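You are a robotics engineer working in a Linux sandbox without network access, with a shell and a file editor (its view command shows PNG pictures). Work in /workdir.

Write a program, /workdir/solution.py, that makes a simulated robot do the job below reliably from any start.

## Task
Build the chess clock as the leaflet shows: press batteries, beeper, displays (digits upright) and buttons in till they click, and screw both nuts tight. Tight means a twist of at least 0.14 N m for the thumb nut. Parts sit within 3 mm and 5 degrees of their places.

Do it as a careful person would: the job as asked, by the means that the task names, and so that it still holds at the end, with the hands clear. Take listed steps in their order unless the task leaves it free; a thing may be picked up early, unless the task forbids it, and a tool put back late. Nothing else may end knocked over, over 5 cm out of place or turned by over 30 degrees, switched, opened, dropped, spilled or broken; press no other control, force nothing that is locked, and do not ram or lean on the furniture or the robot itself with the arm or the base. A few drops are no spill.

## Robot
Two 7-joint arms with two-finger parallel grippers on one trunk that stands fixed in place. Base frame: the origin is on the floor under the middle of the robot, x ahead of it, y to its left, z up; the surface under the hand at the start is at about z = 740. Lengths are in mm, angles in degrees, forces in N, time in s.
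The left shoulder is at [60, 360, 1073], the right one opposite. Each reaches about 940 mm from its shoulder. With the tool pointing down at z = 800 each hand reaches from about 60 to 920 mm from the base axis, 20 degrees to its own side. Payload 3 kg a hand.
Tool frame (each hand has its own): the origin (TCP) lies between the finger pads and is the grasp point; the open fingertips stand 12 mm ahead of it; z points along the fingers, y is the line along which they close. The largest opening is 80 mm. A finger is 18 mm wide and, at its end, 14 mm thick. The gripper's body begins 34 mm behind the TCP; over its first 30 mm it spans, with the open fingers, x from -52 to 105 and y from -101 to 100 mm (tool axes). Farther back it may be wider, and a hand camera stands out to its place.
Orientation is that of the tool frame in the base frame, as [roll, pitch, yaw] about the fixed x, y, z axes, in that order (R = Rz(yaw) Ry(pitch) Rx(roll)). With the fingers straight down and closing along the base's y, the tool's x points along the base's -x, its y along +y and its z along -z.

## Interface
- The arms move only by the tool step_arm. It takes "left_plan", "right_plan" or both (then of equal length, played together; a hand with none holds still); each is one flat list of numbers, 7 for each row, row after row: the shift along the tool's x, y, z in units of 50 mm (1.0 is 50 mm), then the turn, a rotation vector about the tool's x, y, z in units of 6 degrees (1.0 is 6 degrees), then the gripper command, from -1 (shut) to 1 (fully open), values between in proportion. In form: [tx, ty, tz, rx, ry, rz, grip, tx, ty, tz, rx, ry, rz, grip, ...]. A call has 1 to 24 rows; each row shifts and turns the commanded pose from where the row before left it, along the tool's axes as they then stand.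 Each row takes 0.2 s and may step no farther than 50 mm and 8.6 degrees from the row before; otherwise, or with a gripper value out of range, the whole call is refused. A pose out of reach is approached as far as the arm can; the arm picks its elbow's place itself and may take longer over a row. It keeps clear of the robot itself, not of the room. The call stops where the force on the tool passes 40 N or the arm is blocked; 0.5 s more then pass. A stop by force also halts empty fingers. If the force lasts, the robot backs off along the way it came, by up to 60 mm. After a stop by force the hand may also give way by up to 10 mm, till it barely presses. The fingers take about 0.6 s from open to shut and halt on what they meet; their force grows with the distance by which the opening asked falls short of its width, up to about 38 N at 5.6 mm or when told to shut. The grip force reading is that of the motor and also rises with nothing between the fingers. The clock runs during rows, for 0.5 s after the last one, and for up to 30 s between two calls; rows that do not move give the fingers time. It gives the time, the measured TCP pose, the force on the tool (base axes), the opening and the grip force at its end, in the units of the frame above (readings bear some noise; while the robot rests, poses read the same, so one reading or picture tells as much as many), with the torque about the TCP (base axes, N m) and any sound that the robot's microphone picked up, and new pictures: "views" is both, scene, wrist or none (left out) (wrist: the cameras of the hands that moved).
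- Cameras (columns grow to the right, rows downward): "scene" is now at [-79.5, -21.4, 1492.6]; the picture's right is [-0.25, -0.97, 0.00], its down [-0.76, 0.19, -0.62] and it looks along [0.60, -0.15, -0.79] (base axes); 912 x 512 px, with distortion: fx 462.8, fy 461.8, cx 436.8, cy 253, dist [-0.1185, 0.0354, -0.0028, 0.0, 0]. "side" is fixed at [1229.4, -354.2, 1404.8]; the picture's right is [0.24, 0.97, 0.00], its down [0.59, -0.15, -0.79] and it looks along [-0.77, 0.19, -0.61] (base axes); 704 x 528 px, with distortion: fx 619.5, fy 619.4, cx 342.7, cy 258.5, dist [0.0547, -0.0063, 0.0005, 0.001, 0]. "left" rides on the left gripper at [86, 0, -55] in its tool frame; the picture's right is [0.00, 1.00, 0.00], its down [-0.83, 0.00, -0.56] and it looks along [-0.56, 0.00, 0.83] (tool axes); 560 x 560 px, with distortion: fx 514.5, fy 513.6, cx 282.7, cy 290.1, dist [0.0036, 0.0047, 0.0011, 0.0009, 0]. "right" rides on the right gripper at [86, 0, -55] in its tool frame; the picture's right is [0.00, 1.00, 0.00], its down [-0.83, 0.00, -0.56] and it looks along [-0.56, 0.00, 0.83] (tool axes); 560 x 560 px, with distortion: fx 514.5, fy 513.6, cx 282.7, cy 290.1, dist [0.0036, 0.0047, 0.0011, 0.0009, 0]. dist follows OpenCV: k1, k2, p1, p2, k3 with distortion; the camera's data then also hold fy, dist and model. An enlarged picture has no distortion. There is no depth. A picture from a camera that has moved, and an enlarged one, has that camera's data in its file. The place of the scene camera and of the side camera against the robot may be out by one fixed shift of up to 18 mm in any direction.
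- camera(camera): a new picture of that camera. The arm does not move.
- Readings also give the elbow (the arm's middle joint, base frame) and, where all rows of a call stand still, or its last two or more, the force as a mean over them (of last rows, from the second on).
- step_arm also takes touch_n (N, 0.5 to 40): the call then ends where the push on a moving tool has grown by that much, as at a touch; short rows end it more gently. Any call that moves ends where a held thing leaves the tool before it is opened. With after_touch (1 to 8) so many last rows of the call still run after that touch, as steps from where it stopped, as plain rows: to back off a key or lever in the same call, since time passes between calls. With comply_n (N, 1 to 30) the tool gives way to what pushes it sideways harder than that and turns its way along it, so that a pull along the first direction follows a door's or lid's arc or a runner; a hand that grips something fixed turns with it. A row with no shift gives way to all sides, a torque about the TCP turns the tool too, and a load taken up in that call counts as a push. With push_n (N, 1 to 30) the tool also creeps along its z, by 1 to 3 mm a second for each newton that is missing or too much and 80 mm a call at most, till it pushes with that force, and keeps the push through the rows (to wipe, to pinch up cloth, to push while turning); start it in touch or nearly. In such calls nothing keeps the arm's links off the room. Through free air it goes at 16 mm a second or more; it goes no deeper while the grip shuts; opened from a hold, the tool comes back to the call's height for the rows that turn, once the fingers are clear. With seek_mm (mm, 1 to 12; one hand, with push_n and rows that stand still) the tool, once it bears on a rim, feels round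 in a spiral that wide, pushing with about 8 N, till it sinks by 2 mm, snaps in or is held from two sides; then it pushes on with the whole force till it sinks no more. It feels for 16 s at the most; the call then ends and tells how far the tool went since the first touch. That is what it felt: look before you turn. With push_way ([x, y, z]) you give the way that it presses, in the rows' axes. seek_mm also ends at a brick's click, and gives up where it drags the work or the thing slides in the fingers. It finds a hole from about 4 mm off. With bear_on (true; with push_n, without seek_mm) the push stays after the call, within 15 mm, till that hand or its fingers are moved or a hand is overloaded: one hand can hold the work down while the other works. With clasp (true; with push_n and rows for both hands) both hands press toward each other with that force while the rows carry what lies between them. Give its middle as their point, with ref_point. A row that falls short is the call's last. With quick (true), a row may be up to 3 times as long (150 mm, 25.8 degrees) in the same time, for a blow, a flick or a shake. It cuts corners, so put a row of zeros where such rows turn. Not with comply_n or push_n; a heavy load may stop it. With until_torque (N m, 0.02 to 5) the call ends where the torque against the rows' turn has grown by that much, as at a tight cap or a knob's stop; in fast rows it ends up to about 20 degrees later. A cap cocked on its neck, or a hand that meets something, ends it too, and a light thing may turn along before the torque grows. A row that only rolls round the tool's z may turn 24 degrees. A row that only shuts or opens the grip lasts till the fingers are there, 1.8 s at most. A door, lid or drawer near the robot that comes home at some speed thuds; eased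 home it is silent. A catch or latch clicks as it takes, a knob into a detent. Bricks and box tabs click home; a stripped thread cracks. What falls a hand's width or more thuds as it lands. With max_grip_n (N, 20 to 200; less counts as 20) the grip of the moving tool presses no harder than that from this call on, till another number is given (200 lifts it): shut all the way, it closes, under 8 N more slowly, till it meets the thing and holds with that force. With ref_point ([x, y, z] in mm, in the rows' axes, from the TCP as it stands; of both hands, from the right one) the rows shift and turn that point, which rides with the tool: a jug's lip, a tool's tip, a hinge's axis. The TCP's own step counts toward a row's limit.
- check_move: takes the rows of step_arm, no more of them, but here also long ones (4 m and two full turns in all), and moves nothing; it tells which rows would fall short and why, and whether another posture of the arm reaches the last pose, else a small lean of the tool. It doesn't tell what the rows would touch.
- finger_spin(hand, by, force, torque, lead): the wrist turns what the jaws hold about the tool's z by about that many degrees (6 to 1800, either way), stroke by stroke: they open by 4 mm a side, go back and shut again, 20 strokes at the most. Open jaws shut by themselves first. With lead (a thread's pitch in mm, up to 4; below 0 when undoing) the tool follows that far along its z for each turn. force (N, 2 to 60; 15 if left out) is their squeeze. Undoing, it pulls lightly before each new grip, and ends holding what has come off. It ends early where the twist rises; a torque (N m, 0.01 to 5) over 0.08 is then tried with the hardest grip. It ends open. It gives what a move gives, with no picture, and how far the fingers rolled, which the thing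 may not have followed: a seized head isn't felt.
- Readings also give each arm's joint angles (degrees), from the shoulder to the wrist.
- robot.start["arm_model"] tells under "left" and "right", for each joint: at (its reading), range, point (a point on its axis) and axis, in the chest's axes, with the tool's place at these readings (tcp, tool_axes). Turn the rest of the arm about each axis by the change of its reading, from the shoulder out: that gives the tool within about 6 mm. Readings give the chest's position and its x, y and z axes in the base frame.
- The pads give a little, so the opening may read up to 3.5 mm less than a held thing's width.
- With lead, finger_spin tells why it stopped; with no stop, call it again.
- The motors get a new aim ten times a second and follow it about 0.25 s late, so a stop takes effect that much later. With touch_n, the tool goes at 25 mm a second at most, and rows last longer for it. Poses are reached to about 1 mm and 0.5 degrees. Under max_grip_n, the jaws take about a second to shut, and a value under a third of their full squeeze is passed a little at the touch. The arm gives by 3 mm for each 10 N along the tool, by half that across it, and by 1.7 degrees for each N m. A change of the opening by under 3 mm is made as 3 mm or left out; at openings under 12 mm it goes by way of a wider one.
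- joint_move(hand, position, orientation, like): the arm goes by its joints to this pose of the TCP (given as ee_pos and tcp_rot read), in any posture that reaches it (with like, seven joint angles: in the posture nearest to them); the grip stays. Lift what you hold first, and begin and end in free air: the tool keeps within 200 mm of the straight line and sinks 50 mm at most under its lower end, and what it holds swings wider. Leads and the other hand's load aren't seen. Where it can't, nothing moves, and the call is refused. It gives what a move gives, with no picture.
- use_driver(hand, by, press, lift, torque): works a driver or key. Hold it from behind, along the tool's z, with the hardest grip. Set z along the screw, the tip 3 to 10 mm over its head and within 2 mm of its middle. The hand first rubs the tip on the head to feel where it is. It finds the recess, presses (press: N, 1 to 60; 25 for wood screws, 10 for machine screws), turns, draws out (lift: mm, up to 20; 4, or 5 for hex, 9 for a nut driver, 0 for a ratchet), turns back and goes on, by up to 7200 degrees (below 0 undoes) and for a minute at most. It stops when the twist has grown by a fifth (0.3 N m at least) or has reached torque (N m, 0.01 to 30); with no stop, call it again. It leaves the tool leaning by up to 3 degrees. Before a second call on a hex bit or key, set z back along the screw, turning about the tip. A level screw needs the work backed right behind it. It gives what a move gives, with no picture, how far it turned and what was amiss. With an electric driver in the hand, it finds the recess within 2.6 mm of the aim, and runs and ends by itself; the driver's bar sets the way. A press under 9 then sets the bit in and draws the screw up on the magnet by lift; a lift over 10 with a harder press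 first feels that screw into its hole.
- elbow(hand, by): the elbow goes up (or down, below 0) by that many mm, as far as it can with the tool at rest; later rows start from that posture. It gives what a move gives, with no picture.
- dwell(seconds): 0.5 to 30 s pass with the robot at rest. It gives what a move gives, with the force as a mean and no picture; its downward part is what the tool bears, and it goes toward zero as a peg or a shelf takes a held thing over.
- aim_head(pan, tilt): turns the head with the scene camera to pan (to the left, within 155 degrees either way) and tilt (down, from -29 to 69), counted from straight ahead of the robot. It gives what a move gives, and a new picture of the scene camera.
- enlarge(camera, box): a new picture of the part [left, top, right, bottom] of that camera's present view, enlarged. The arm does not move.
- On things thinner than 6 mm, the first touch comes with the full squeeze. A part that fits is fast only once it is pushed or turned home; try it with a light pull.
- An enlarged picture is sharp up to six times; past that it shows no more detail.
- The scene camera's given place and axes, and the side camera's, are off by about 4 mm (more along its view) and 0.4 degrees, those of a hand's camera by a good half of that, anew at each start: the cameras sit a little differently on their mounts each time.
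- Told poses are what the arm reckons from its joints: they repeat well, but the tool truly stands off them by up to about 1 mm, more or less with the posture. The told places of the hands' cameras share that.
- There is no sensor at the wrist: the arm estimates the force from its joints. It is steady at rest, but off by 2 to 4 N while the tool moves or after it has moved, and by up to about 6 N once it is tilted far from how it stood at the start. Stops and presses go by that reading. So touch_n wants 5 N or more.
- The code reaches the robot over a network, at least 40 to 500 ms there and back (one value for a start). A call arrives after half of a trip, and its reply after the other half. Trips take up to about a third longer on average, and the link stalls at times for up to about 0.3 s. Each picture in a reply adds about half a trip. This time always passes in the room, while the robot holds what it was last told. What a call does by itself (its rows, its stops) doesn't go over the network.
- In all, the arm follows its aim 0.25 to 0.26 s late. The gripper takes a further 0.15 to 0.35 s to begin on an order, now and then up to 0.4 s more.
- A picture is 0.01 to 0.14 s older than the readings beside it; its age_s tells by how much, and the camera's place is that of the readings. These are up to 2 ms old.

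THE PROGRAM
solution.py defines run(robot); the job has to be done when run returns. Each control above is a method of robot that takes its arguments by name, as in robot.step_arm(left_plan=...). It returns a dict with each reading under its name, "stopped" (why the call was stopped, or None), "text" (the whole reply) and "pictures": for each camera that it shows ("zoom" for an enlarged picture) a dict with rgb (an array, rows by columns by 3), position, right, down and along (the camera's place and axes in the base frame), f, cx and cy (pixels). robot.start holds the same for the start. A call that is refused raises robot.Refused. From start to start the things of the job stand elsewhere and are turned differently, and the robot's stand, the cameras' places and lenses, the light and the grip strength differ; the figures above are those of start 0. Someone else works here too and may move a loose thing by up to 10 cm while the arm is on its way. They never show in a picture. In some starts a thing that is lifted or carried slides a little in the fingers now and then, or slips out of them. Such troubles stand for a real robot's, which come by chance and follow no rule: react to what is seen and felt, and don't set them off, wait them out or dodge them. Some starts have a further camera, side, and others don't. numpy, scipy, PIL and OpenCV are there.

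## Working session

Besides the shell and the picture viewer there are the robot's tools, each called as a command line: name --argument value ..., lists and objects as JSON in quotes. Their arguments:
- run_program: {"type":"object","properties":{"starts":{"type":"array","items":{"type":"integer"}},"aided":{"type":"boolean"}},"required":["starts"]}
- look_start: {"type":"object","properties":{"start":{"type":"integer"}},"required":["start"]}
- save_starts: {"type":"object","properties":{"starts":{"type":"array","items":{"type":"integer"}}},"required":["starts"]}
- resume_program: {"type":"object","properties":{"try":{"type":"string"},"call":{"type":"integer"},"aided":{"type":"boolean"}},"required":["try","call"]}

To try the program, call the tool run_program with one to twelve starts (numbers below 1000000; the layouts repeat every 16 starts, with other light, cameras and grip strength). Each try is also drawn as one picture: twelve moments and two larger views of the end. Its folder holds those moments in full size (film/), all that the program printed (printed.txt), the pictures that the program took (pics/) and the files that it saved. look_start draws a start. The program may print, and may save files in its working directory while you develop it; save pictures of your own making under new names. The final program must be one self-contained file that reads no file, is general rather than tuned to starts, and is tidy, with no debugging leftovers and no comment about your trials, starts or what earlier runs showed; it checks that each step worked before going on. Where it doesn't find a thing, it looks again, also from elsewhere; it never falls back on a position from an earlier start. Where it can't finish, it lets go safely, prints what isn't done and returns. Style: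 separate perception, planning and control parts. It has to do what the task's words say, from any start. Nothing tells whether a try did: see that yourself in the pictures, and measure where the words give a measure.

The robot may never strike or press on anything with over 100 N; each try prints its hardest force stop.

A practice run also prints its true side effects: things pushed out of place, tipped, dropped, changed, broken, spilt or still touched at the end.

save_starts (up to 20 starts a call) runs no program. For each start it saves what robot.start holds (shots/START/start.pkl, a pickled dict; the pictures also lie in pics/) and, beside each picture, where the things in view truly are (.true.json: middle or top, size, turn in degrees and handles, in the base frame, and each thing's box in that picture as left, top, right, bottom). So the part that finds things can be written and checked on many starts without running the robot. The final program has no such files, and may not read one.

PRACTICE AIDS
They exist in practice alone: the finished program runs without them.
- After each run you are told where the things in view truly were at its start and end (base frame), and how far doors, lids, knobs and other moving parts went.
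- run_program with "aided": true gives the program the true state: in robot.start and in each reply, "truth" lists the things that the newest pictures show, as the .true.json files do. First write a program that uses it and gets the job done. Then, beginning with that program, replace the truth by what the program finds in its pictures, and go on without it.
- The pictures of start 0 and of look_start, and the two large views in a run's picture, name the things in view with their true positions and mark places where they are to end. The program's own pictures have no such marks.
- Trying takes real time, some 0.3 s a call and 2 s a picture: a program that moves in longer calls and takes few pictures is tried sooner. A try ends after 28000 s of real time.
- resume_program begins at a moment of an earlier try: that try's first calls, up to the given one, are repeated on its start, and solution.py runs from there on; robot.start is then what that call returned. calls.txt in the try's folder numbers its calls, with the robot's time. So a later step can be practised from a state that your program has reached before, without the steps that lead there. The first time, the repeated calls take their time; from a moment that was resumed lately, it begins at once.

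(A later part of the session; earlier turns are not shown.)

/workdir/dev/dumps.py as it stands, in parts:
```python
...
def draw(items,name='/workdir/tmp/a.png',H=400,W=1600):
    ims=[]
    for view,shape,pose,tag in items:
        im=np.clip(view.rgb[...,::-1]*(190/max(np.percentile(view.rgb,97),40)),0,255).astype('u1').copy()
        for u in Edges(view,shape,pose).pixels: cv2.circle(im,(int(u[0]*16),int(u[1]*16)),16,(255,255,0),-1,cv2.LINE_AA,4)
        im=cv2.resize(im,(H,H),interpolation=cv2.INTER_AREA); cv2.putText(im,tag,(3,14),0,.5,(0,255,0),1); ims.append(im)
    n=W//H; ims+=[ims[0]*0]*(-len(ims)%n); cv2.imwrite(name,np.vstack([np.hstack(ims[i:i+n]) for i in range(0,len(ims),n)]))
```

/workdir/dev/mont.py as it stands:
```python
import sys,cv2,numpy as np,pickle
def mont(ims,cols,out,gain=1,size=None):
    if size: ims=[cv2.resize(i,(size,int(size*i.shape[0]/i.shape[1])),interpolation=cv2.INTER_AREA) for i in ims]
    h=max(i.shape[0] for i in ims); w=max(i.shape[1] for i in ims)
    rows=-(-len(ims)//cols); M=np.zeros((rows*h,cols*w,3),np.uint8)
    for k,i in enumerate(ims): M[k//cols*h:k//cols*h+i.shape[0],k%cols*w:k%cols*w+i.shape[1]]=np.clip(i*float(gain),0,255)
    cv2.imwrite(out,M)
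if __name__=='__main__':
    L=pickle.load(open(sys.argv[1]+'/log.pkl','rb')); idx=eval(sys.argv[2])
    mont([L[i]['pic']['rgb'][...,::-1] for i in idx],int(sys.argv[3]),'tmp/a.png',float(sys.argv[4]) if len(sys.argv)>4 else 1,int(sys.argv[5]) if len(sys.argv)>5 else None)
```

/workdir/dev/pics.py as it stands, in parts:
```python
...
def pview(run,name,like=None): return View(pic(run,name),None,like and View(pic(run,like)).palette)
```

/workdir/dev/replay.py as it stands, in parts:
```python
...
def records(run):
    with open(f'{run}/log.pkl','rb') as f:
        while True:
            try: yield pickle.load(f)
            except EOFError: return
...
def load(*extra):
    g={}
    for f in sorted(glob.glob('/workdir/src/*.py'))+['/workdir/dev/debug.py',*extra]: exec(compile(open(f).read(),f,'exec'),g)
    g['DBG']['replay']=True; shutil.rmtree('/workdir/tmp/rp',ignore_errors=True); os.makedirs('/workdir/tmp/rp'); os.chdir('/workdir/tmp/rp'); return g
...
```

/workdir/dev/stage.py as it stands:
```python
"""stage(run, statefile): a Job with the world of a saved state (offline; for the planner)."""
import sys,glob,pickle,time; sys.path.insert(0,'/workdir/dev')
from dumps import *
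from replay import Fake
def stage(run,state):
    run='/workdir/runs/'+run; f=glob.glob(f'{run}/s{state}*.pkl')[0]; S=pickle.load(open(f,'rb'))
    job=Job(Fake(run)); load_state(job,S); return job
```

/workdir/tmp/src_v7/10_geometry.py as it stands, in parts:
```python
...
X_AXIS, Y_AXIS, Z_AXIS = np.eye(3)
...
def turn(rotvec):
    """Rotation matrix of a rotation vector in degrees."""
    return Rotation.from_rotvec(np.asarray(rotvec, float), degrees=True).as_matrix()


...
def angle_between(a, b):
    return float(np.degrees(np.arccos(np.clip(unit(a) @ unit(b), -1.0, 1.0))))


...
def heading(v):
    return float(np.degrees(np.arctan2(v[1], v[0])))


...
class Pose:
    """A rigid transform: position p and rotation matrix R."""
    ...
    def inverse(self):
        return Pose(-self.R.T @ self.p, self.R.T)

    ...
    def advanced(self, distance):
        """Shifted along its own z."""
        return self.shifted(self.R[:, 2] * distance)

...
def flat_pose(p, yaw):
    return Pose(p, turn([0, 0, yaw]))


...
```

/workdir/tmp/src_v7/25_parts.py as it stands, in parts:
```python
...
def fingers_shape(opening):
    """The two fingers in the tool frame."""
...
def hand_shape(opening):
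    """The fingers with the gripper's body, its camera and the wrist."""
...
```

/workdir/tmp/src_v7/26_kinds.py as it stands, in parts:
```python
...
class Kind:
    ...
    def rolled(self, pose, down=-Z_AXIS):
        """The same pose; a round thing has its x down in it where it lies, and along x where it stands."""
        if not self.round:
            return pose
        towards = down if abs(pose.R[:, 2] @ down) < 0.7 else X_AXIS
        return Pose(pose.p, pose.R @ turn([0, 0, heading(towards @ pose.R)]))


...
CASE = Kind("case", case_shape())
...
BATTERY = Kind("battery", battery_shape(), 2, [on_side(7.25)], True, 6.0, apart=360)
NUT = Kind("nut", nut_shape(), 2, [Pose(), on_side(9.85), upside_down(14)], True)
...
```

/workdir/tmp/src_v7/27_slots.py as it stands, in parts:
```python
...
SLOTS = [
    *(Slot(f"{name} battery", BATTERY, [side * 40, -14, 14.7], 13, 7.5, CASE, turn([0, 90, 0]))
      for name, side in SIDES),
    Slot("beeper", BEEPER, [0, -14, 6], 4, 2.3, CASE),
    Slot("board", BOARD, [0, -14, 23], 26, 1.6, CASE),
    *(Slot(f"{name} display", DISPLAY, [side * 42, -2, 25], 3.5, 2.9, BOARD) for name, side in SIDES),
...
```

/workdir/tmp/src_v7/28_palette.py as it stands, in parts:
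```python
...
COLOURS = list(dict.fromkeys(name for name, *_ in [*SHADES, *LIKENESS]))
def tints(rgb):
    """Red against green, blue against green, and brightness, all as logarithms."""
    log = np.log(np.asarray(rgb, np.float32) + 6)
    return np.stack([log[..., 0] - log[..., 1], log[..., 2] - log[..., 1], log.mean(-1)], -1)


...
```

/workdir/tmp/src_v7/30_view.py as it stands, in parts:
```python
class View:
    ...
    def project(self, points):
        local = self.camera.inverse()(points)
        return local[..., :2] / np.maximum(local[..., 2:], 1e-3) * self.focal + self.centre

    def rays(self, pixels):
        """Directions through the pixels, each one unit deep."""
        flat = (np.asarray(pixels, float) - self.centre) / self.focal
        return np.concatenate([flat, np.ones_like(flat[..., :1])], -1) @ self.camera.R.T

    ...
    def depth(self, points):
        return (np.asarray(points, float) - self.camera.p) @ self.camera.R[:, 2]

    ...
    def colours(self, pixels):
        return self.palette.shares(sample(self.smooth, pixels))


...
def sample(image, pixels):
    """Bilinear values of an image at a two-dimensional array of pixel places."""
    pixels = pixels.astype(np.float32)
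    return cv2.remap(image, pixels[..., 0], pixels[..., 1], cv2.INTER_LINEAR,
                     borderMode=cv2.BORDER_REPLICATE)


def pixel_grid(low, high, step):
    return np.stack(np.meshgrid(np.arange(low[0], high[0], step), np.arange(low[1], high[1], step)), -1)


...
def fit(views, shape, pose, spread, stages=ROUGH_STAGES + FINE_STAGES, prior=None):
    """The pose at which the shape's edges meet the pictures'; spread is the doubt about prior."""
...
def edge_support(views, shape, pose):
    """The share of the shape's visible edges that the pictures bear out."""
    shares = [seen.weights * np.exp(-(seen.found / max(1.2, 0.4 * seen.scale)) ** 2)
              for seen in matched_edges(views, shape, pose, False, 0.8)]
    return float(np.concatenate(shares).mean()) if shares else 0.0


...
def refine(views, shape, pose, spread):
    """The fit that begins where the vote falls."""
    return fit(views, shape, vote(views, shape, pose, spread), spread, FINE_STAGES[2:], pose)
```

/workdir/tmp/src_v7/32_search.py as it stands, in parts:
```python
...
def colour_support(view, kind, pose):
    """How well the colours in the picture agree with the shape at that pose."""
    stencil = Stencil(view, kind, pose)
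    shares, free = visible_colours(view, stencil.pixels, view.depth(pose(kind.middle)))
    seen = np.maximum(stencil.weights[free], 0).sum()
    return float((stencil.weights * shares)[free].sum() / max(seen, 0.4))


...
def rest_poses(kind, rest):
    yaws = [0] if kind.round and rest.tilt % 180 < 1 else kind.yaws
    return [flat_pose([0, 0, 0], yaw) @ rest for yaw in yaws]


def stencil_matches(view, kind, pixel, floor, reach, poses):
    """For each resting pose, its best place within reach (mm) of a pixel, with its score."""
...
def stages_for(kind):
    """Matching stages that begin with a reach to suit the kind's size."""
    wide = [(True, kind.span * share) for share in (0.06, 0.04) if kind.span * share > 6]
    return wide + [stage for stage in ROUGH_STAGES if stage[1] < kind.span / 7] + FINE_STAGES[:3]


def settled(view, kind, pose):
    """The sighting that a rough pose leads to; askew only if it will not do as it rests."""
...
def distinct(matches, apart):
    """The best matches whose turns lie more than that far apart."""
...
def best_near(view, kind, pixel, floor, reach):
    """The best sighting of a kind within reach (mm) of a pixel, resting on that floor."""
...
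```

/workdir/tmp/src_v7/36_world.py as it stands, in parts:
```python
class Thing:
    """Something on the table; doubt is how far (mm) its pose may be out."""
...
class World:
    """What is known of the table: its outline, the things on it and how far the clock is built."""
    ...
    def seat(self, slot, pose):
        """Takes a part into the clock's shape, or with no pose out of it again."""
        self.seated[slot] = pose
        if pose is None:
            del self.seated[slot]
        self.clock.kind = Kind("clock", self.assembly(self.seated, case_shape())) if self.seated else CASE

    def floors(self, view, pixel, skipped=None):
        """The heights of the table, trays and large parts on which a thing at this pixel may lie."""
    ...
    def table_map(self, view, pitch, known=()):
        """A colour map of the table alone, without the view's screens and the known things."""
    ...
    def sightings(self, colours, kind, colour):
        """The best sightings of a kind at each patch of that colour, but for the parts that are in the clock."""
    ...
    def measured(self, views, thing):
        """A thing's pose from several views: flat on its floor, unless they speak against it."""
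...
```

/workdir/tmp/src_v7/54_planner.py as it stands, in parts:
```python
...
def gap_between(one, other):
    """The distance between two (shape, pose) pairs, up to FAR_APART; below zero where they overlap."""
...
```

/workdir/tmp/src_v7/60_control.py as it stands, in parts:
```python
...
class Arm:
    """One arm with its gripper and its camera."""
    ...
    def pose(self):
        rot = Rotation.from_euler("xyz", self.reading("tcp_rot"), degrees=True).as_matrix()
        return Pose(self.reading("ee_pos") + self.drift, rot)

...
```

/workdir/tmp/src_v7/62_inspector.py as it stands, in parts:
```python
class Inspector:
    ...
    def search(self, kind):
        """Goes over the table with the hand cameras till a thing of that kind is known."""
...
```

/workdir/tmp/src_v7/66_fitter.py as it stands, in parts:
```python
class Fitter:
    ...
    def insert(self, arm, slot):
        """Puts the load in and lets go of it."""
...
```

```bash
cd /workdir; cat dev/pics.py dev/core.py dev/dumps.py | head -70; cat > tmp/u1.py <<'E'
import sys,json,glob; sys.path.insert(0,'/workdir/dev')
from dumps import *
def pic(run,n):
    f=glob.glob(f'/workdir/runs/{run}/pics/{n:03d}_*.png')[0]; d=json.load(open(f[:-4]+'.json')); d['rgb']=cv2.imread(f)[...,::-1].copy(); return d
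E
grep -l . runs/048_start108/pics/04[0-9]_*.json | head
```

```text
import sys,json,time; sys.path.insert(0,'/workdir/dev')
from dumps import *
def pic(run,name):
    p=json.load(open(f'/workdir/runs/{run}/pics/{name}.json')); p['rgb']=cv2.imread(f'/workdir/runs/{run}/pics/{name}.png')[...,::-1]; return p
def pview(run,name,like=None): return View(pic(run,name),None,like and View(pic(run,like)).palette)
import glob,pickle,sys
from scipy.optimize import least_squares
for f in sorted(glob.glob('/workdir/src/*.py')): exec(compile(open(f).read(),f,'exec'))
def draw(view,shape,pose,k=1,im=None,col=(0,255,255),gain=1.0):
    if im is None: im=cv2.resize(np.clip(view.rgb[...,::-1]*gain,0,255).astype('u1'),None,fx=k,fy=k,interpolation=cv2.INTER_CUBIC)
    e=Edges(view,shape,pose)
    for u in (e.pixels+.5)*k-.5: cv2.circle(im,(int(u[0]*16),int(u[1]*16)),12,col,-1,cv2.LINE_AA,4)
    return im
sys.path.insert(0,'/workdir/dev')
from mont import mont
import sys,glob,pickle,time; sys.path.insert(0,'/workdir/dev'); from replay import load
g=load(); globals().update(g); import os; os.chdir('/workdir')
K={k.name:k for k in [CASE,LEAFLET,*TRAYS,*PARTS]}
def mkview(d):
    v=View.__new__(View); v.rgb=d['rgb']; v.focal,v.centre=d['focal'],d['centre']; v.size=np.array(v.rgb.shape[1::-1]); v.camera=Pose(*d['camera']); v.told=Pose(*d['told'])
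    v.smooth=cv2.GaussianBlur(v.rgb.astype(np.float32),(0,0),0.8); v.palette=Palette.__new__(Palette); v.palette.cast=d['cast']
    v.screens=[(K[n].shape if isinstance(n,str) else fingers_shape(int(n)),Pose(p,R)) for n,p,R in d['screens'] if n!='clock']; return v
def rd(f):
    d=pickle.load(open(f,'rb')); d['views']=[mkview(v) for v in d['views']]
    for k in('pose','before'):
        if k in d: d[k]=Pose(*d[k])
    d['K']=K.get(d['kind']); d['f']=f; return d
def dumps(pat): return (rd(f) for f in sorted(glob.glob('/workdir/runs/'+pat)))
def draw(items,name='/workdir/tmp/a.png',H=400,W=1600):
    ims=[]
    for view,shape,pose,tag in items:
        im=np.clip(view.rgb[...,::-1]*(190/max(np.percentile(view.rgb,97),40)),0,255).astype('u1').copy()
        for u in Edges(view,shape,pose).pixels: cv2.circle(im,(int(u[0]*16),int(u[1]*16)),16,(255,255,0),-1,cv2.LINE_AA,4)
        im=cv2.resize(im,(H,H),interpolation=cv2.INTER_AREA); cv2.putText(im,tag,(3,14),0,.5,(0,255,0),1); ims.append(im)
    n=W//H; ims+=[ims[0]*0]*(-len(ims)%n); cv2.imwrite(name,np.vstack([np.hstack(ims[i:i+n]) for i in range(0,len(ims),n)]))
runs/048_start108/pics/046_right.json
runs/048_start108/pics/049_right.json
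```

```bash
cd /workdir; cat > tmp/u1.py <<'E'
import sys; sys.path.insert(0,'/workdir/dev')
from pics import *
run='048_start108'
first=sorted(glob.glob(f'runs/{run}/pics/0[0-9][0-9]_left.png'))[1].split('/')[-1][:-4]
items=[]
for n in ('1030_zoom','1050_zoom','1066_zoom','1087_zoom','1107_zoom'):
    v=pview(run,n,first)
    px=v.project([723,49,791])
    best=None
    for s,p in distinct(stencil_matches(v,NUT,px,781,14,rest_poses(NUT,NUT.rests[1])),NUT.apart):
        S=settled(v,NUT,p); print(n,'stencil %.2f'%s,'score %.2f'%S.score,'col %.2f edge %.2f'%(colour_support(v,NUT,S.pose),edge_support([v],NUT.shape,S.pose)),S.pose(NUT.middle).round(1),round(heading(S.pose.R[:,2])))
        best=S if best is None or S.score>best.score else best
    items.append((v,NUT.shape,best.pose,n))
    g=px+pixel_grid([-20,-20],[21,21],10); sh=v.colours(g).mean((0,1)); print({c:round(float(x),2) for c,x in zip(COLOURS,sh) if x>0.03}, (tints(sample(v.smooth,g))-v.palette.cast).reshape(-1,3)[::4].round(2).tolist())
draw(items,H=320)
E
python tmp/u1.py
```

```text
1030_zoom stencil 0.70 score 0.49 col 0.66 edge 0.32 [724.2  47.3 790.8] 122
1030_zoom stencil 0.68 score 0.42 col 0.66 edge 0.18 [727.5  49.  790.8] -74
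{'brass': 0.87} [[0.49000000953674316, -1.3300000429153442, -1.2699999809265137], [0.8100000023841858, -0.3499999940395355, -1.8600000143051147], [0.38999998569488525, -1.0199999809265137, -0.3100000023841858], [0.41999998688697815, -1.1699999570846558, -0.33000001311302185], [0.41999998688697815, -1.2200000286102295, -0.4000000059604645], [0.4300000071525574, -1.2799999713897705, -0.5699999928474426], [0.44999998807907104, -1.2799999713897705, -1.2300000190734863]]
1050_zoom stencil 0.68 score 0.47 col 0.67 edge 0.26 [723.6  53.2 790.9] -101
1050_zoom stencil 0.66 score 0.60 col 0.66 edge 0.54 [724.5  50.6 790.8] 122
{'orange': 0.31, 'brass': 0.58} [[0.6399999856948853, -1.059999942779541, -1.0199999809265137], [1.3799999952316284, -0.3400000035762787, -1.659999966621399], [0.5400000214576721, -1.440000057220459, -1.4299999475479126], [0.6299999952316284, -1.7200000286102295, -1.159999966621399], [0.4399999976158142, -1.2300000190734863, -0.4699999988079071], [0.4699999988079071, -1.6200000047683716, -1.309999942779541], [0.5299999713897705, -1.4500000476837158, -1.3700000047683716]]
1066_zoom stencil 0.66 score 0.50 col 0.64 edge 0.37 [724.7  49.2 790.9] 122
1066_zoom stencil 0.62 score 0.40 col 0.61 edge 0.19 [723.5  51.  790.9] -75
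{'orange': 0.14, 'brass': 0.81} [[0.49000000953674316, -1.25, -1.3700000047683716], [0.41999998688697815, -1.159999966621399, -0.7200000286102295], [0.5, -1.440000057220459, -1.2300000190734863], [0.41999998688697815, -1.0700000524520874, -0.5], [0.4300000071525574, -1.4199999570846558, -1.4199999570846558], [0.44999998807907104, -1.2599999904632568, -1.4299999475479126], [0.7400000095367432, -0.9900000095367432, -1.25]]
1087_zoom stencil 0.68 score 0.48 col 0.68 edge 0.28 [723.6  53.1 790.9] -101
1087_zoom stencil 0.65 score 0.51 col 0.61 edge 0.40 [725.1  50.9 790.9] 117
{'orange': 0.27, 'brass': 0.6} [[0.7799999713897705, -1.1399999856948853, -1.2699999809265137], [1.2699999809265137, -0.4099999964237213, -1.5099999904632568], [0.5799999833106995, -1.4199999570846558, -1.3600000143051147], [0.6299999952316284, -1.6399999856948853, -1.1399999856948853], [0.4399999976158142, -1.2200000286102295, -0.46000000834465027], [0.47999998927116394, -1.4600000381469727, -1.2999999523162842], [0.5, -1.350000023841858, -1.2999999523162842]]
1107_zoom stencil 0.42 score 0.31 col 0.42 edge 0.30 [721.3  56.2 789.2] -133
1107_zoom stencil 0.41 score 0.31 col 0.40 edge 0.21 [719.1  58.6 790.9] 35
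{'orange': 0.33, 'brass': 0.24} [[0.8199999928474426, -1.2300000190734863, -1.4199999570846558], [1.2999999523162842, -0.8100000023841858, -1.6100000143051147], [0.9900000095367432, -1.1299999952316284, -1.5499999523162842], [0.4000000059604645, -0.9100000262260437, -0.15000000596046448], [0.6100000143051147, -1.7999999523162842, -1.2200000286102295], [0.4699999988079071, -1.2599999904632568, -0.9800000190734863], [0.6299999952316284, -1.100000023841858, -1.159999966621399]]
```

View /workdir/tmp/a.png

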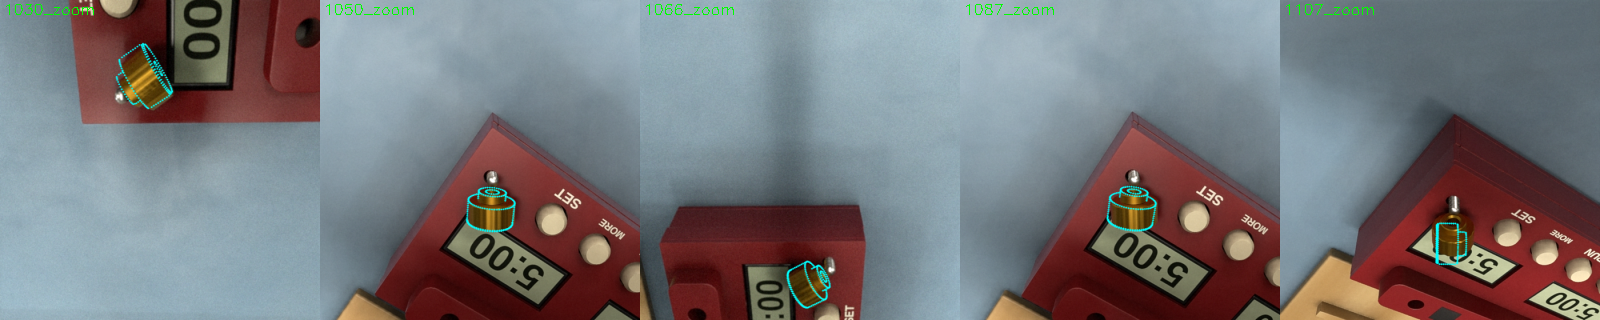

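```bash
cd /workdir; cat > tmp/u2.py <<'E'
import sys; sys.path.insert(0,'/workdir/dev')
from pics import *
run='048_start108'
first=sorted(glob.glob(f'runs/{run}/pics/0[0-9][0-9]_left.png'))[1].split('/')[-1][:-4]
firstr=sorted(glob.glob(f'runs/{run}/pics/0[0-9][0-9]_right.png'))[1].split('/')[-1][:-4]
W=World([]); W.clock.pose=flat_pose([656.5,72,740],1); W.things=[W.clock]; W.outline=np.array([[400,-600],[1000,-600],[1000,600],[400,600]],'f4')
for s in SLOTS[:13]: W.seat(s,s.pose)
for n in ('1045_left','1082_left','1102_left'):
    v=pview(run,n,first); cm=W.table_map(v,1.3,W.things)
    print(n,[(round(s.score,2),s.pose(NUT.middle).round().tolist()) for s in W.sightings(cm,NUT,'brass')], W.floors(v,v.project([723,49,791])))
items=[]
for n,f in (('898_zoom',firstr),('921_zoom',first),('924_zoom',first),('974_zoom',first)):
    v=pview(run,n,f); v.camera=Arm.CAMERA; v.screens=[(fingers_shape(18),Pose())]
    c=v.camera.p+v.rays(v.size/2)*v.depth([0,0,8]); res=[]
    for a in range(-180,180,15):
        for dx in (-4,0,4):
            R=turn([0,a,0]); P=Pose([c[0]+dx,0,c[2]]-R@NUT.middle,R); P=refine([v],NUT.shape,P,[2.5,1,2.5,1,6,1]); res.append((edge_support([v],NUT.shape,P),P))
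    res.sort(key=lambda r:-r[0]); print(n,[(round(s,2),P.p.round(1).tolist(),round(np.degrees(np.arctan2(P.R[0,2],-P.R[2,2])))) for s,P in res[:3]])
    items.append((v,NUT.shape,res[0][1],n))
draw(items,H=400)
E
python tmp/u2.py
```

```text
1045_left [(0.53, [731.0, 44.0, 749.0]), (0.46, [719.0, 51.0, 788.0])] [740. 781.]
1082_left [(0.52, [731.0, 45.0, 749.0]), (0.47, [719.0, 51.0, 788.0])] [740. 781.]
1102_left [(0.56, [733.0, 45.0, 749.0]), (0.43, [719.0, 50.0, 788.0])] [740. 781.]
898_zoom [(0.43, [-3.0, -0.6, 1.0], 148), (0.42, [-1.9, -0.5, 0.3], 148), (0.41, [-5.6, -0.6, 2.7], 148)]
921_zoom [(0.71, [4.7, -1.3, 20.5], -35), (0.61, [5.6, -0.1, 19.9], -34), (0.6, [1.6, -1.0, 23.3], -32)]
924_zoom [(0.62, [3.2, -1.4, 21.9], -35), (0.59, [3.9, -0.0, 21.3], -33), (0.52, [1.6, -1.3, 22.7], -29)]
974_zoom [(0.77, [4.6, -0.5, 20.4], -52), (0.76, [5.5, -0.6, 19.7], -51), (0.75, [4.3, -0.7, 20.5], -50)]
```

View /workdir/tmp/a.png

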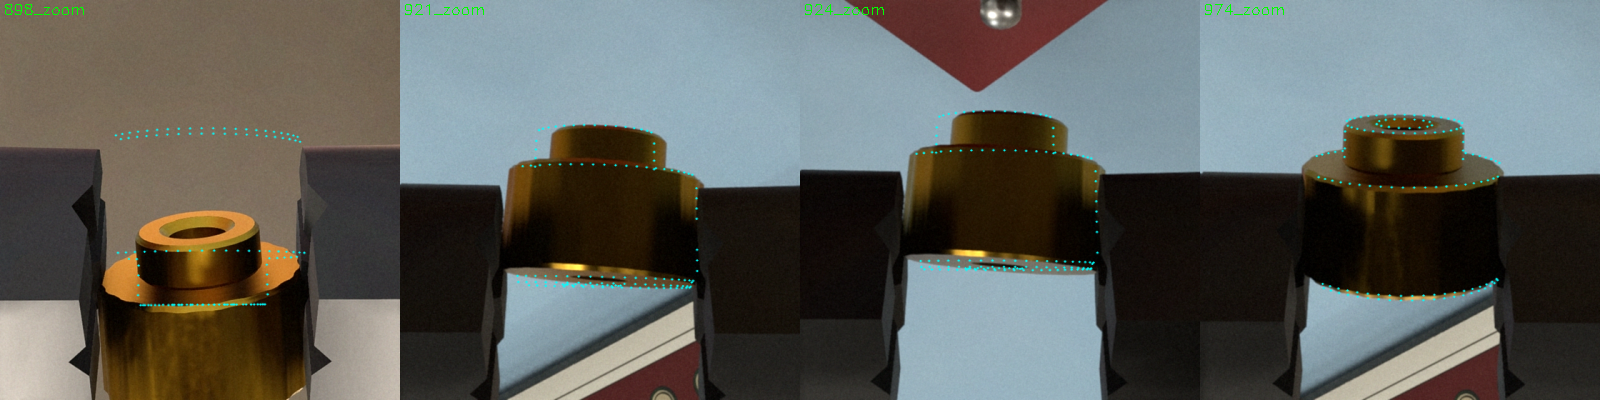

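```bash
cd /workdir; ls -d runs/* | sed 's/_.*//' | uniq -c | tail -22 | tr '\n' ' '; echo; ls runs/04[27]*/d*_h.pkl | wc -l; du -sh runs; df -h . | tail -1; cat runs/04[27]*/notes.txt | grep ' held ' | sed -E 's/.* held ([a-z ]+) \[.*sup([0-9.]+).*/\1:\2/' | python -c "
import sys,collections,numpy as np
d=collections.defaultdict(list)
for l in sys.stdin: k,v=l.strip().split(':'); d[k].append(float(v))
for k,v in d.items(): print(k,len(v),np.percentile(v,[0,2,10,25,50,90]).round(2))
"; cat runs/04[27]*/notes.txt | grep -c SLID;  cat runs/04[27]*/notes.txt | grep ' across ' | sed -E 's/.*sup//' | sort -n | awk '{a[NR]=$1}END{print NR,a[1],a[2],a[3],a[5],a[int(NR/10)],a[int(NR/2)]}'
```

```text
      2 runs/023       2 runs/024       2 runs/025       1 runs/026       1 runs/027       1 runs/028       1 runs/029       4 runs/030       6 runs/031      10 runs/032       8 runs/037       4 runs/038       4 runs/039      10 runs/040      10 runs/041      12 runs/042       4 runs/043       3 runs/044       2 runs/045       2 runs/046      12 runs/047      12 runs/048 
958
19G	runs
/dev/vda        252G   22G   61G  26% /
23
106 0.51 0.58 0.59 0.62 0.66 0.78Traceback (most recent call last):
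  File "<string>", line 4, in <module>
    for l in sys.stdin: k,v=l.strip().split(':'); d[k].append(float(v))
                                                              ~~~~~^^^
ValueError: could not convert string to float: ' the held thing left the tool; the commanded pose is now the measured one'
```

```bash
cd /workdir; cat runs/04[27]*/notes.txt | grep -E '\]  held ' | sed -E 's/.* held ([a-z ]+) \[.*sup([0-9.]+).*/\1:\2/' | python -c "
import sys,collections,numpy as np
d=collections.defaultdict(list)
for l in sys.stdin: k,v=l.strip().split(':'); d[k].append(float(v))
for k,v in d.items(): print(k,len(v),np.percentile(v,[0,2,10,25,50,90]).round(2))
"; grep -H -E '\]  held ' runs/0[34]*/notes.txt | grep -E 'sup0\.[0-3]' | sed 's/runs.//;s/.notes.txt//' | cut -c1-130 | tail -40; grep -H SLID runs/04[27]*/notes.txt | sed 's/runs.//;s/.notes.txt//' | cut -c1-130
```

```text
battery 114 [0.71 0.76 0.81 0.83 0.86 0.89]
beeper 52 [0.44 0.55 0.62 0.69 0.73 0.82]
board 53 [0.42 0.49 0.52 0.56 0.59 0.64]
display 103 [0.57 0.61 0.65 0.69 0.72 0.78]
button 338 [0.28 0.71 0.76 0.8  0.86 0.95]
rocker bar 46 [0.66 0.67 0.72 0.78 0.83 0.92]
cover 46 [0.58 0.59 0.7  0.73 0.79 0.86]
nut 104 [0.19 0.7  0.74 0.77 0.81 0.87]
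white plunger 44 [0.82 0.84 0.85 0.87 0.88 0.91]
black plunger 49 [0.68 0.7  0.72 0.73 0.75 0.82]
case 9 [0.3  0.33 0.45 0.51 0.53 0.61]
038_start13:[138]  held display [-0.1, -0.0, -0.6, 0.0, 0.5, -0.0] sup0.39 
042_start63:[596]  held button [-4.7, -0.2, -0.6, -0.0, -1.8, 0.0] sup0.39 SLID
042_start67:[88]  held nut [-0.2, 0.2, -0.0, 0.0, -0.1, 0.0] sup0.19 
042_start67:[127]  held button [-0.6, 0.3, -0.2, -0.0, -0.1, 0.0] sup0.28 
042_start67:[150]  held case [3.6, -0.0, -2.3, 0.0, 1.6, -0.1] sup0.30 SLID
042_start58:[137]  held battery [0.2, -0.1, 2.6, -0.0, -1.7, 0.0] sup0.89 SLID
042_start59:[99]  held battery [1.1, 0.0, -2.0, 0.0, 0.7, 0.2] sup0.84 SLID
042_start59:[132]  held battery [1.8, 0.0, -2.2, 0.0, 1.1, 0.1] sup0.82 SLID
042_start59:[521]  held button [1.7, -0.0, -4.8, 0.0, 1.4, 0.0] sup0.79 SLID
042_start60:[173]  held board [-1.6, 0.0, 3.3, -0.1, -8.8, -0.1] sup0.52 SLID
042_start60:[536]  held cover [0.0, -0.1, 7.0, 0.2, 0.3, -0.1] sup0.79 SLID
042_start62:[792]  held nut [1.2, 0.1, 0.0, 0.1, 3.1, -0.0] sup0.79 SLID
042_start63:[596]  held button [-4.7, -0.2, -0.6, -0.0, -1.8, 0.0] sup0.39 SLID
042_start67:[150]  held case [3.6, -0.0, -2.3, 0.0, 1.6, -0.1] sup0.30 SLID
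042_start67:[495]  held button [0.9, -0.2, 3.9, 0.1, -0.2, 0.0] sup0.81 SLID
042_start72:[812]  held nut [-0.2, -0.2, 2.9, -0.1, -0.2, -0.0] sup0.88 SLID
042_start73:[104]  held battery [-2.6, 0.1, 2.4, -0.0, -0.1, -0.0] sup0.84 SLID
042_start73:[610]  held cover [-0.2, 0.1, 4.8, -0.2, -0.2, -0.0] sup0.82 SLID
047_start103:[804]  held rocker bar [2.6, 0.0, 4.8, 0.0, -0.7, 0.2] sup0.84 SLID
047_start103:[807]  held rocker bar [-4.5, -0.2, 4.8, -0.0, -10.4, -0.0] sup0.80 SLID
047_start64:[100]  held battery [2.2, -0.2, -3.4, -0.0, 2.0, -0.0] sup0.83 SLID
047_start64:[270]  held button [2.5, 0.3, -1.5, 0.0, 1.5, 0.0] sup0.87 SLID
047_start64:[695]  held button [2.2, -0.2, -3.0, 0.0, -0.0, 0.0] sup0.82 SLID
047_start64:[749]  held rocker bar [3.4, -0.2, -2.7, 0.0, -0.5, 0.1] sup0.98 SLID
047_start65:[86]  held battery [1.3, 0.1, -1.8, -0.0, 0.6, -0.2] sup0.89 SLID
047_start65:[119]  held battery [1.7, 0.3, -2.1, 0.0, 2.2, -0.0] sup0.84 SLID
047_start65:[555]  held rocker bar [3.0, -0.0, -2.5, -0.0, 0.8, -0.0] sup0.77 SLID
047_start69:[546]  held rocker bar [3.5, -0.1, -2.2, 0.1, -0.3, 0.0] sup0.95 SLID
```

```bash
cd /workdir; cat > tmp/u3.py <<'E'
import sys,glob,re,pickle,numpy as np; sys.path.insert(0,'/workdir/dev')
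from replay import records
for run in sorted(glob.glob('/workdir/runs/0[34][0-9]_start*')):
    try: N=open(run+'/notes.txt').read().split('\n')
    except: continue
    idx=[i for i,l in enumerate(N) if ' SB ' in l and 'left the tool' in l]
    if not idx: continue
    L={n:(name,k,r) for n,name,k,r in records(run)}
    for i in idx:
        n=int(N[i][1:N[i].index(']')]); arm=re.search('the (left|right) arm',N[i])[1]
        j=max(j for j in range(i) if ' grip ' in N[j]); g=N[j]; kind=re.search(r'grip \w+ ([a-z ]+) \d',g)[1]
        p=np.array(L[n][2][arm+'_ee_pos']); ho=any('handover' in l for l in N[j:i]); after='across' in N[j-1]
        held=sum(' held ' in l for l in N[j:i] if 'left the' not in l)
        print(run[-11:].replace('_start',':'),kind[:6],'h',round(p[2]-740),'x',round(p[0]),'to-meeting' if ho else 'after-meeting' if after else '', 'looks',held,end=' | ')
E
python tmp/u3.py
```

```text
/030:0 button h 130 x 620 to-meeting looks 0 | /030:1 beeper h 166 x 446  looks 4 | /030:3 batter h 135 x 560  looks 0 | /031:0 displa h 130 x 601  looks 0 | /031:0 nut h 119 x 556  looks 0 | /031:3 button h 84 x 578  looks 0 | /031:3 batter h 84 x 707  looks 0 | /031:7 board h 116 x 717  looks 0 | 032:44 displa h 102 x 638  looks 0 | 032:47 cover h 100 x 691  looks 0 | 032:47 cover h 108 x 657  looks 0 | 0:1069 button h 61 x 540 after-meeting looks 1 | 0:1073 nut h 53 x 376  looks 0 | 040:43 button h 47 x 537 to-meeting looks 0 | 040:43 white  h 105 x 650  looks 0 | 040:47 black  h 148 x 596  looks 0 | 042:62 displa h 60 x 608  looks 0 | 042:62 nut h 94 x 680  looks 0 | 042:63 batter h 105 x 663  looks 0 | 042:63 button h 122 x 565  looks 0 | 042:67 nut h 52 x 500  looks 1 | 042:67 displa h 100 x 529  looks 0 | 042:70 batter h 45 x 665  looks 0 | 042:70 batter h 47 x 663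  looks 0 | 042:70 displa h 94 x 639  looks 0 | 042:70 nut h 93 x 382  looks 0 | 042:72 cover h 117 x 748  looks 0 | 047:64 button h 110 x 566 to-meeting looks 0 | 047:64 button h 108 x 588  looks 0 | 047:64 button h 106 x 524  looks 0 | 047:69 cover h 100 x 730  looks 0 | 047:69 black  h 141 x 641  looks 0 | 047:83 batter h 85 x 666  looks 0 | 047:83 black  h 135 x 640  looks 0 | 047:87 cover h 114 x 751  looks 0 | 047:87 white  h 69 x 806  looks 0 | 047:87 black  h 150 x 748  looks 0 | 
```

```bash
cd /workdir; cat dev/ed.py; cat dev/cover.py | head -50; cat > tmp/u4.py <<'E'
import sys; sys.path.insert(0,'/workdir/dev')
from pics import *
run='048_start111'
def state(names,guess,case):
    V=[pview(run,n,'022_left') for n in names]
    C=fit(V[:1],CASE.shape,case,[10,10,.3,.1,.1,10],stages_for(CASE)); W=World([]); W.clock.pose=C; W.things=[W.clock]
    s=max((best_near(V[0],BATTERY,V[0].project(guess),f,25) for f in (746,756)),key=lambda s:s.score)
    P=W.measured(V[1:],Thing(BATTERY,s.pose)); L=BATTERY.rolled(C.inverse()@P); print(names,edge_support(V[1:],BATTERY.shape,P),L.p.round(1),L.R[:,2].round(2))
    return L
for L in (state(['148_zoom','150_zoom','152_zoom'],[630,35,762],flat_pose([671,11,740],-178)),state(['318_zoom','320_zoom','322_zoom'],[630,78,754],flat_pose([660,45,740],169))):
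    for depth in (4,2.5,1,-1):
        res=[]
        for z in range(-24,25,4):
            for roll in (0,-12,12,-24,24):
                for lean in (0,-12,12,-24,24):
                    g=Pose([0,0,z],turn([0,0,roll])@np.c_[np.cross(Y_AXIS,X_AXIS),Y_AXIS,X_AXIS]@turn([0,lean,0])).advanced(depth-12); T=L@g
                    if angle_between(T.R[:,2],-Z_AXIS)<36: res.append((round(gap_between((hand_shape(14.5+4.5),T),(CASE.shape,Pose())),1),z,roll,lean))
        print(depth,[tuple(map(float,r)) for r in sorted(res)[::-1][:4]],'no roll',max(r for r in res if r[2]==0 and abs(r[1])<=16))
E
python tmp/u4.py
```

```text
def sub(p,a,b,new):
    s=open(p).read(); i=s.index(a); j=s.index(b,i) if b else len(s); open(p,'w').write(s[:i]+new+s[j:])
def rep(p,a,b):
    s=open(p).read(); assert a in s,(p,a); open(p,'w').write(s.replace(a,b))
"""Monte Carlo: a part is moved by up to 100 mm and may topple; can it be picked?"""
import sys,copy,collections; sys.path.insert(0,'/workdir/dev')
from stage import *
rng=np.random.default_rng(1); N=int(sys.argv[1]); names=sys.argv[2].split(',')
runs={}
for f in sorted(glob.glob('/workdir/runs/04[02]_*/s*_begun.pkl')):
    r=f.split('/')[-2]; runs[int(r.split('start')[1])%16]=(r,f.split('/s')[-1][:4])
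C=collections.Counter(); bad=[]
for lay,(r,s) in sorted(runs.items()):
    job=stage(r,s); W=job.world
    for t in W.things:
        if t.kind is not LEAFLET: t.doubt=.5
    for t in [t for t in W.of_kind(*PARTS) if any(n in t.kind.name for n in names)]:
        P0=t.pose
        for i in range(N):
            for _ in range(50):
                rest=t.kind.rests[rng.integers(len(t.kind.rests))] if 'plunger' not in t.kind.name else [on_side(3.8,74),on_side(11)][rng.integers(2)]
                xy=P0.p[:2]+(rng.uniform(20,100)*level(rng.uniform(0,360)))[:2]
                t.pose=flat_pose([*xy,TABLE_Z],rng.uniform(0,360))@rest
                if any(o.kind in TRAYS and o.heights([t.centre])[0]>0 for o in W.things): t.pose=t.pose.lifted(8.6)
                if t.centre[0]>505 and all(gap_between(t.screen,o.screen)>0.1 for o in W.others(t)): break
            else: continue
            P=job.crew.planner(); res='ok'
            if not P.pick(t):
                res='unreachable' if not job.crew.planner(True).pick(t) else 'hemmed'
                if res=='hemmed':
                    for o in W.of_kind(*PARTS):
                        if o is not t and o.distance(t.centre)[0]<120:
                            W2=copy.copy(W); W2.things=W.others(o)
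                            if Planner(W2,job.crew.arms).pick(t) and P.pick(o): res='blocker'; break
                if res!='blocker': bad.append((lay,t.kind.name,res,r1(t.centre),round(t.pose.tilt),round(t.pose.yaw),[(o.kind.name,round(o.distance(t.centre)[0])) for o in W.others(t) if o.distance(t.centre)[0]<60]))
            C[t.kind.name.split()[-1],res]+=1
        t.pose=P0
print(sorted(C.items())); [print(b) for b in bad[:int(sys.argv[3])]]
[0]  measured battery [645.4, 36.1, 768.7] tilt66.3 d [-0.3, -1.4, 5.3] sup [0.66, 0.59]
['148_zoom', '150_zoom', '152_zoom'] 0.624625060619784 [ 27.3 -28.8  28.6] [-0.61 -0.69  0.4 ]
[0]  measured battery [633.1, 62.4, 760.0] tilt92.5 d [-0.1, -0.2, 0.0] sup [0.9, 0.78]
['318_zoom', '320_zoom', '322_zoom'] 0.8371548262789242 [35.6 -8.  20. ] [-0.76 -0.65 -0.04]
4 [(8.3, 24.0, 0.0, 24.0), (7.9, 24.0, 12.0, 12.0), (7.2, 20.0, 12.0, 12.0), (6.9, 24.0, 12.0, 0.0)] no roll (np.float64(5.0), 16, 0, 24)
2.5 [(9.8, 24.0, 0.0, 24.0), (9.4, 24.0, 12.0, 12.0), (8.7, 20.0, 12.0, 12.0), (8.4, 16.0, 12.0, 12.0)] no roll (np.float64(6.5), 16, 0, 24)
1 [(11.3, 24.0, 0.0, 24.0), (10.8, 24.0, 12.0, 12.0), (10.2, 20.0, 12.0, 12.0), (9.9, 16.0, 12.0, 12.0)] no roll (np.float64(8.0), 16, 0, 24)
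-1 [(12.0, 24.0, 12.0, 12.0), (12.0, 24.0, 0.0, 24.0), (12.0, 20.0, 12.0, 12.0), (11.8, 16.0, 12.0, 12.0)] no roll (np.float64(10.0), 16, 0, 24)
4 [(1.5, -20.0, 12.0, 12.0), (1.5, -24.0, 12.0, -12.0), (1.4, -24.0, 24.0, 0.0), (1.2, -16.0, 12.0, 0.0)] no roll (np.float64(-0.3), -12, 0, 0)
2.5 [(3.0, -20.0, 12.0, 12.0), (2.7, -20.0, 12.0, 0.0), (2.7, -24.0, 12.0, 0.0), (2.6, -20.0, 24.0, 0.0)] no roll (np.float64(0.3), -16, 0, 24)
1 [(4.2, -20.0, 12.0, 0.0), (4.0, -20.0, 24.0, 0.0), (3.7, -20.0, 12.0, 12.0), (3.7, -20.0, 12.0, -12.0)] no roll (np.float64(1.0), -16, 0, 24)
-1 [(5.7, -20.0, 12.0, 0.0), (5.6, -20.0, 24.0, 0.0), (5.5, -20.0, 12.0, -12.0), (4.4, -20.0, 24.0, -12.0)] no roll (np.float64(2.1), -16, 0, 12)
```

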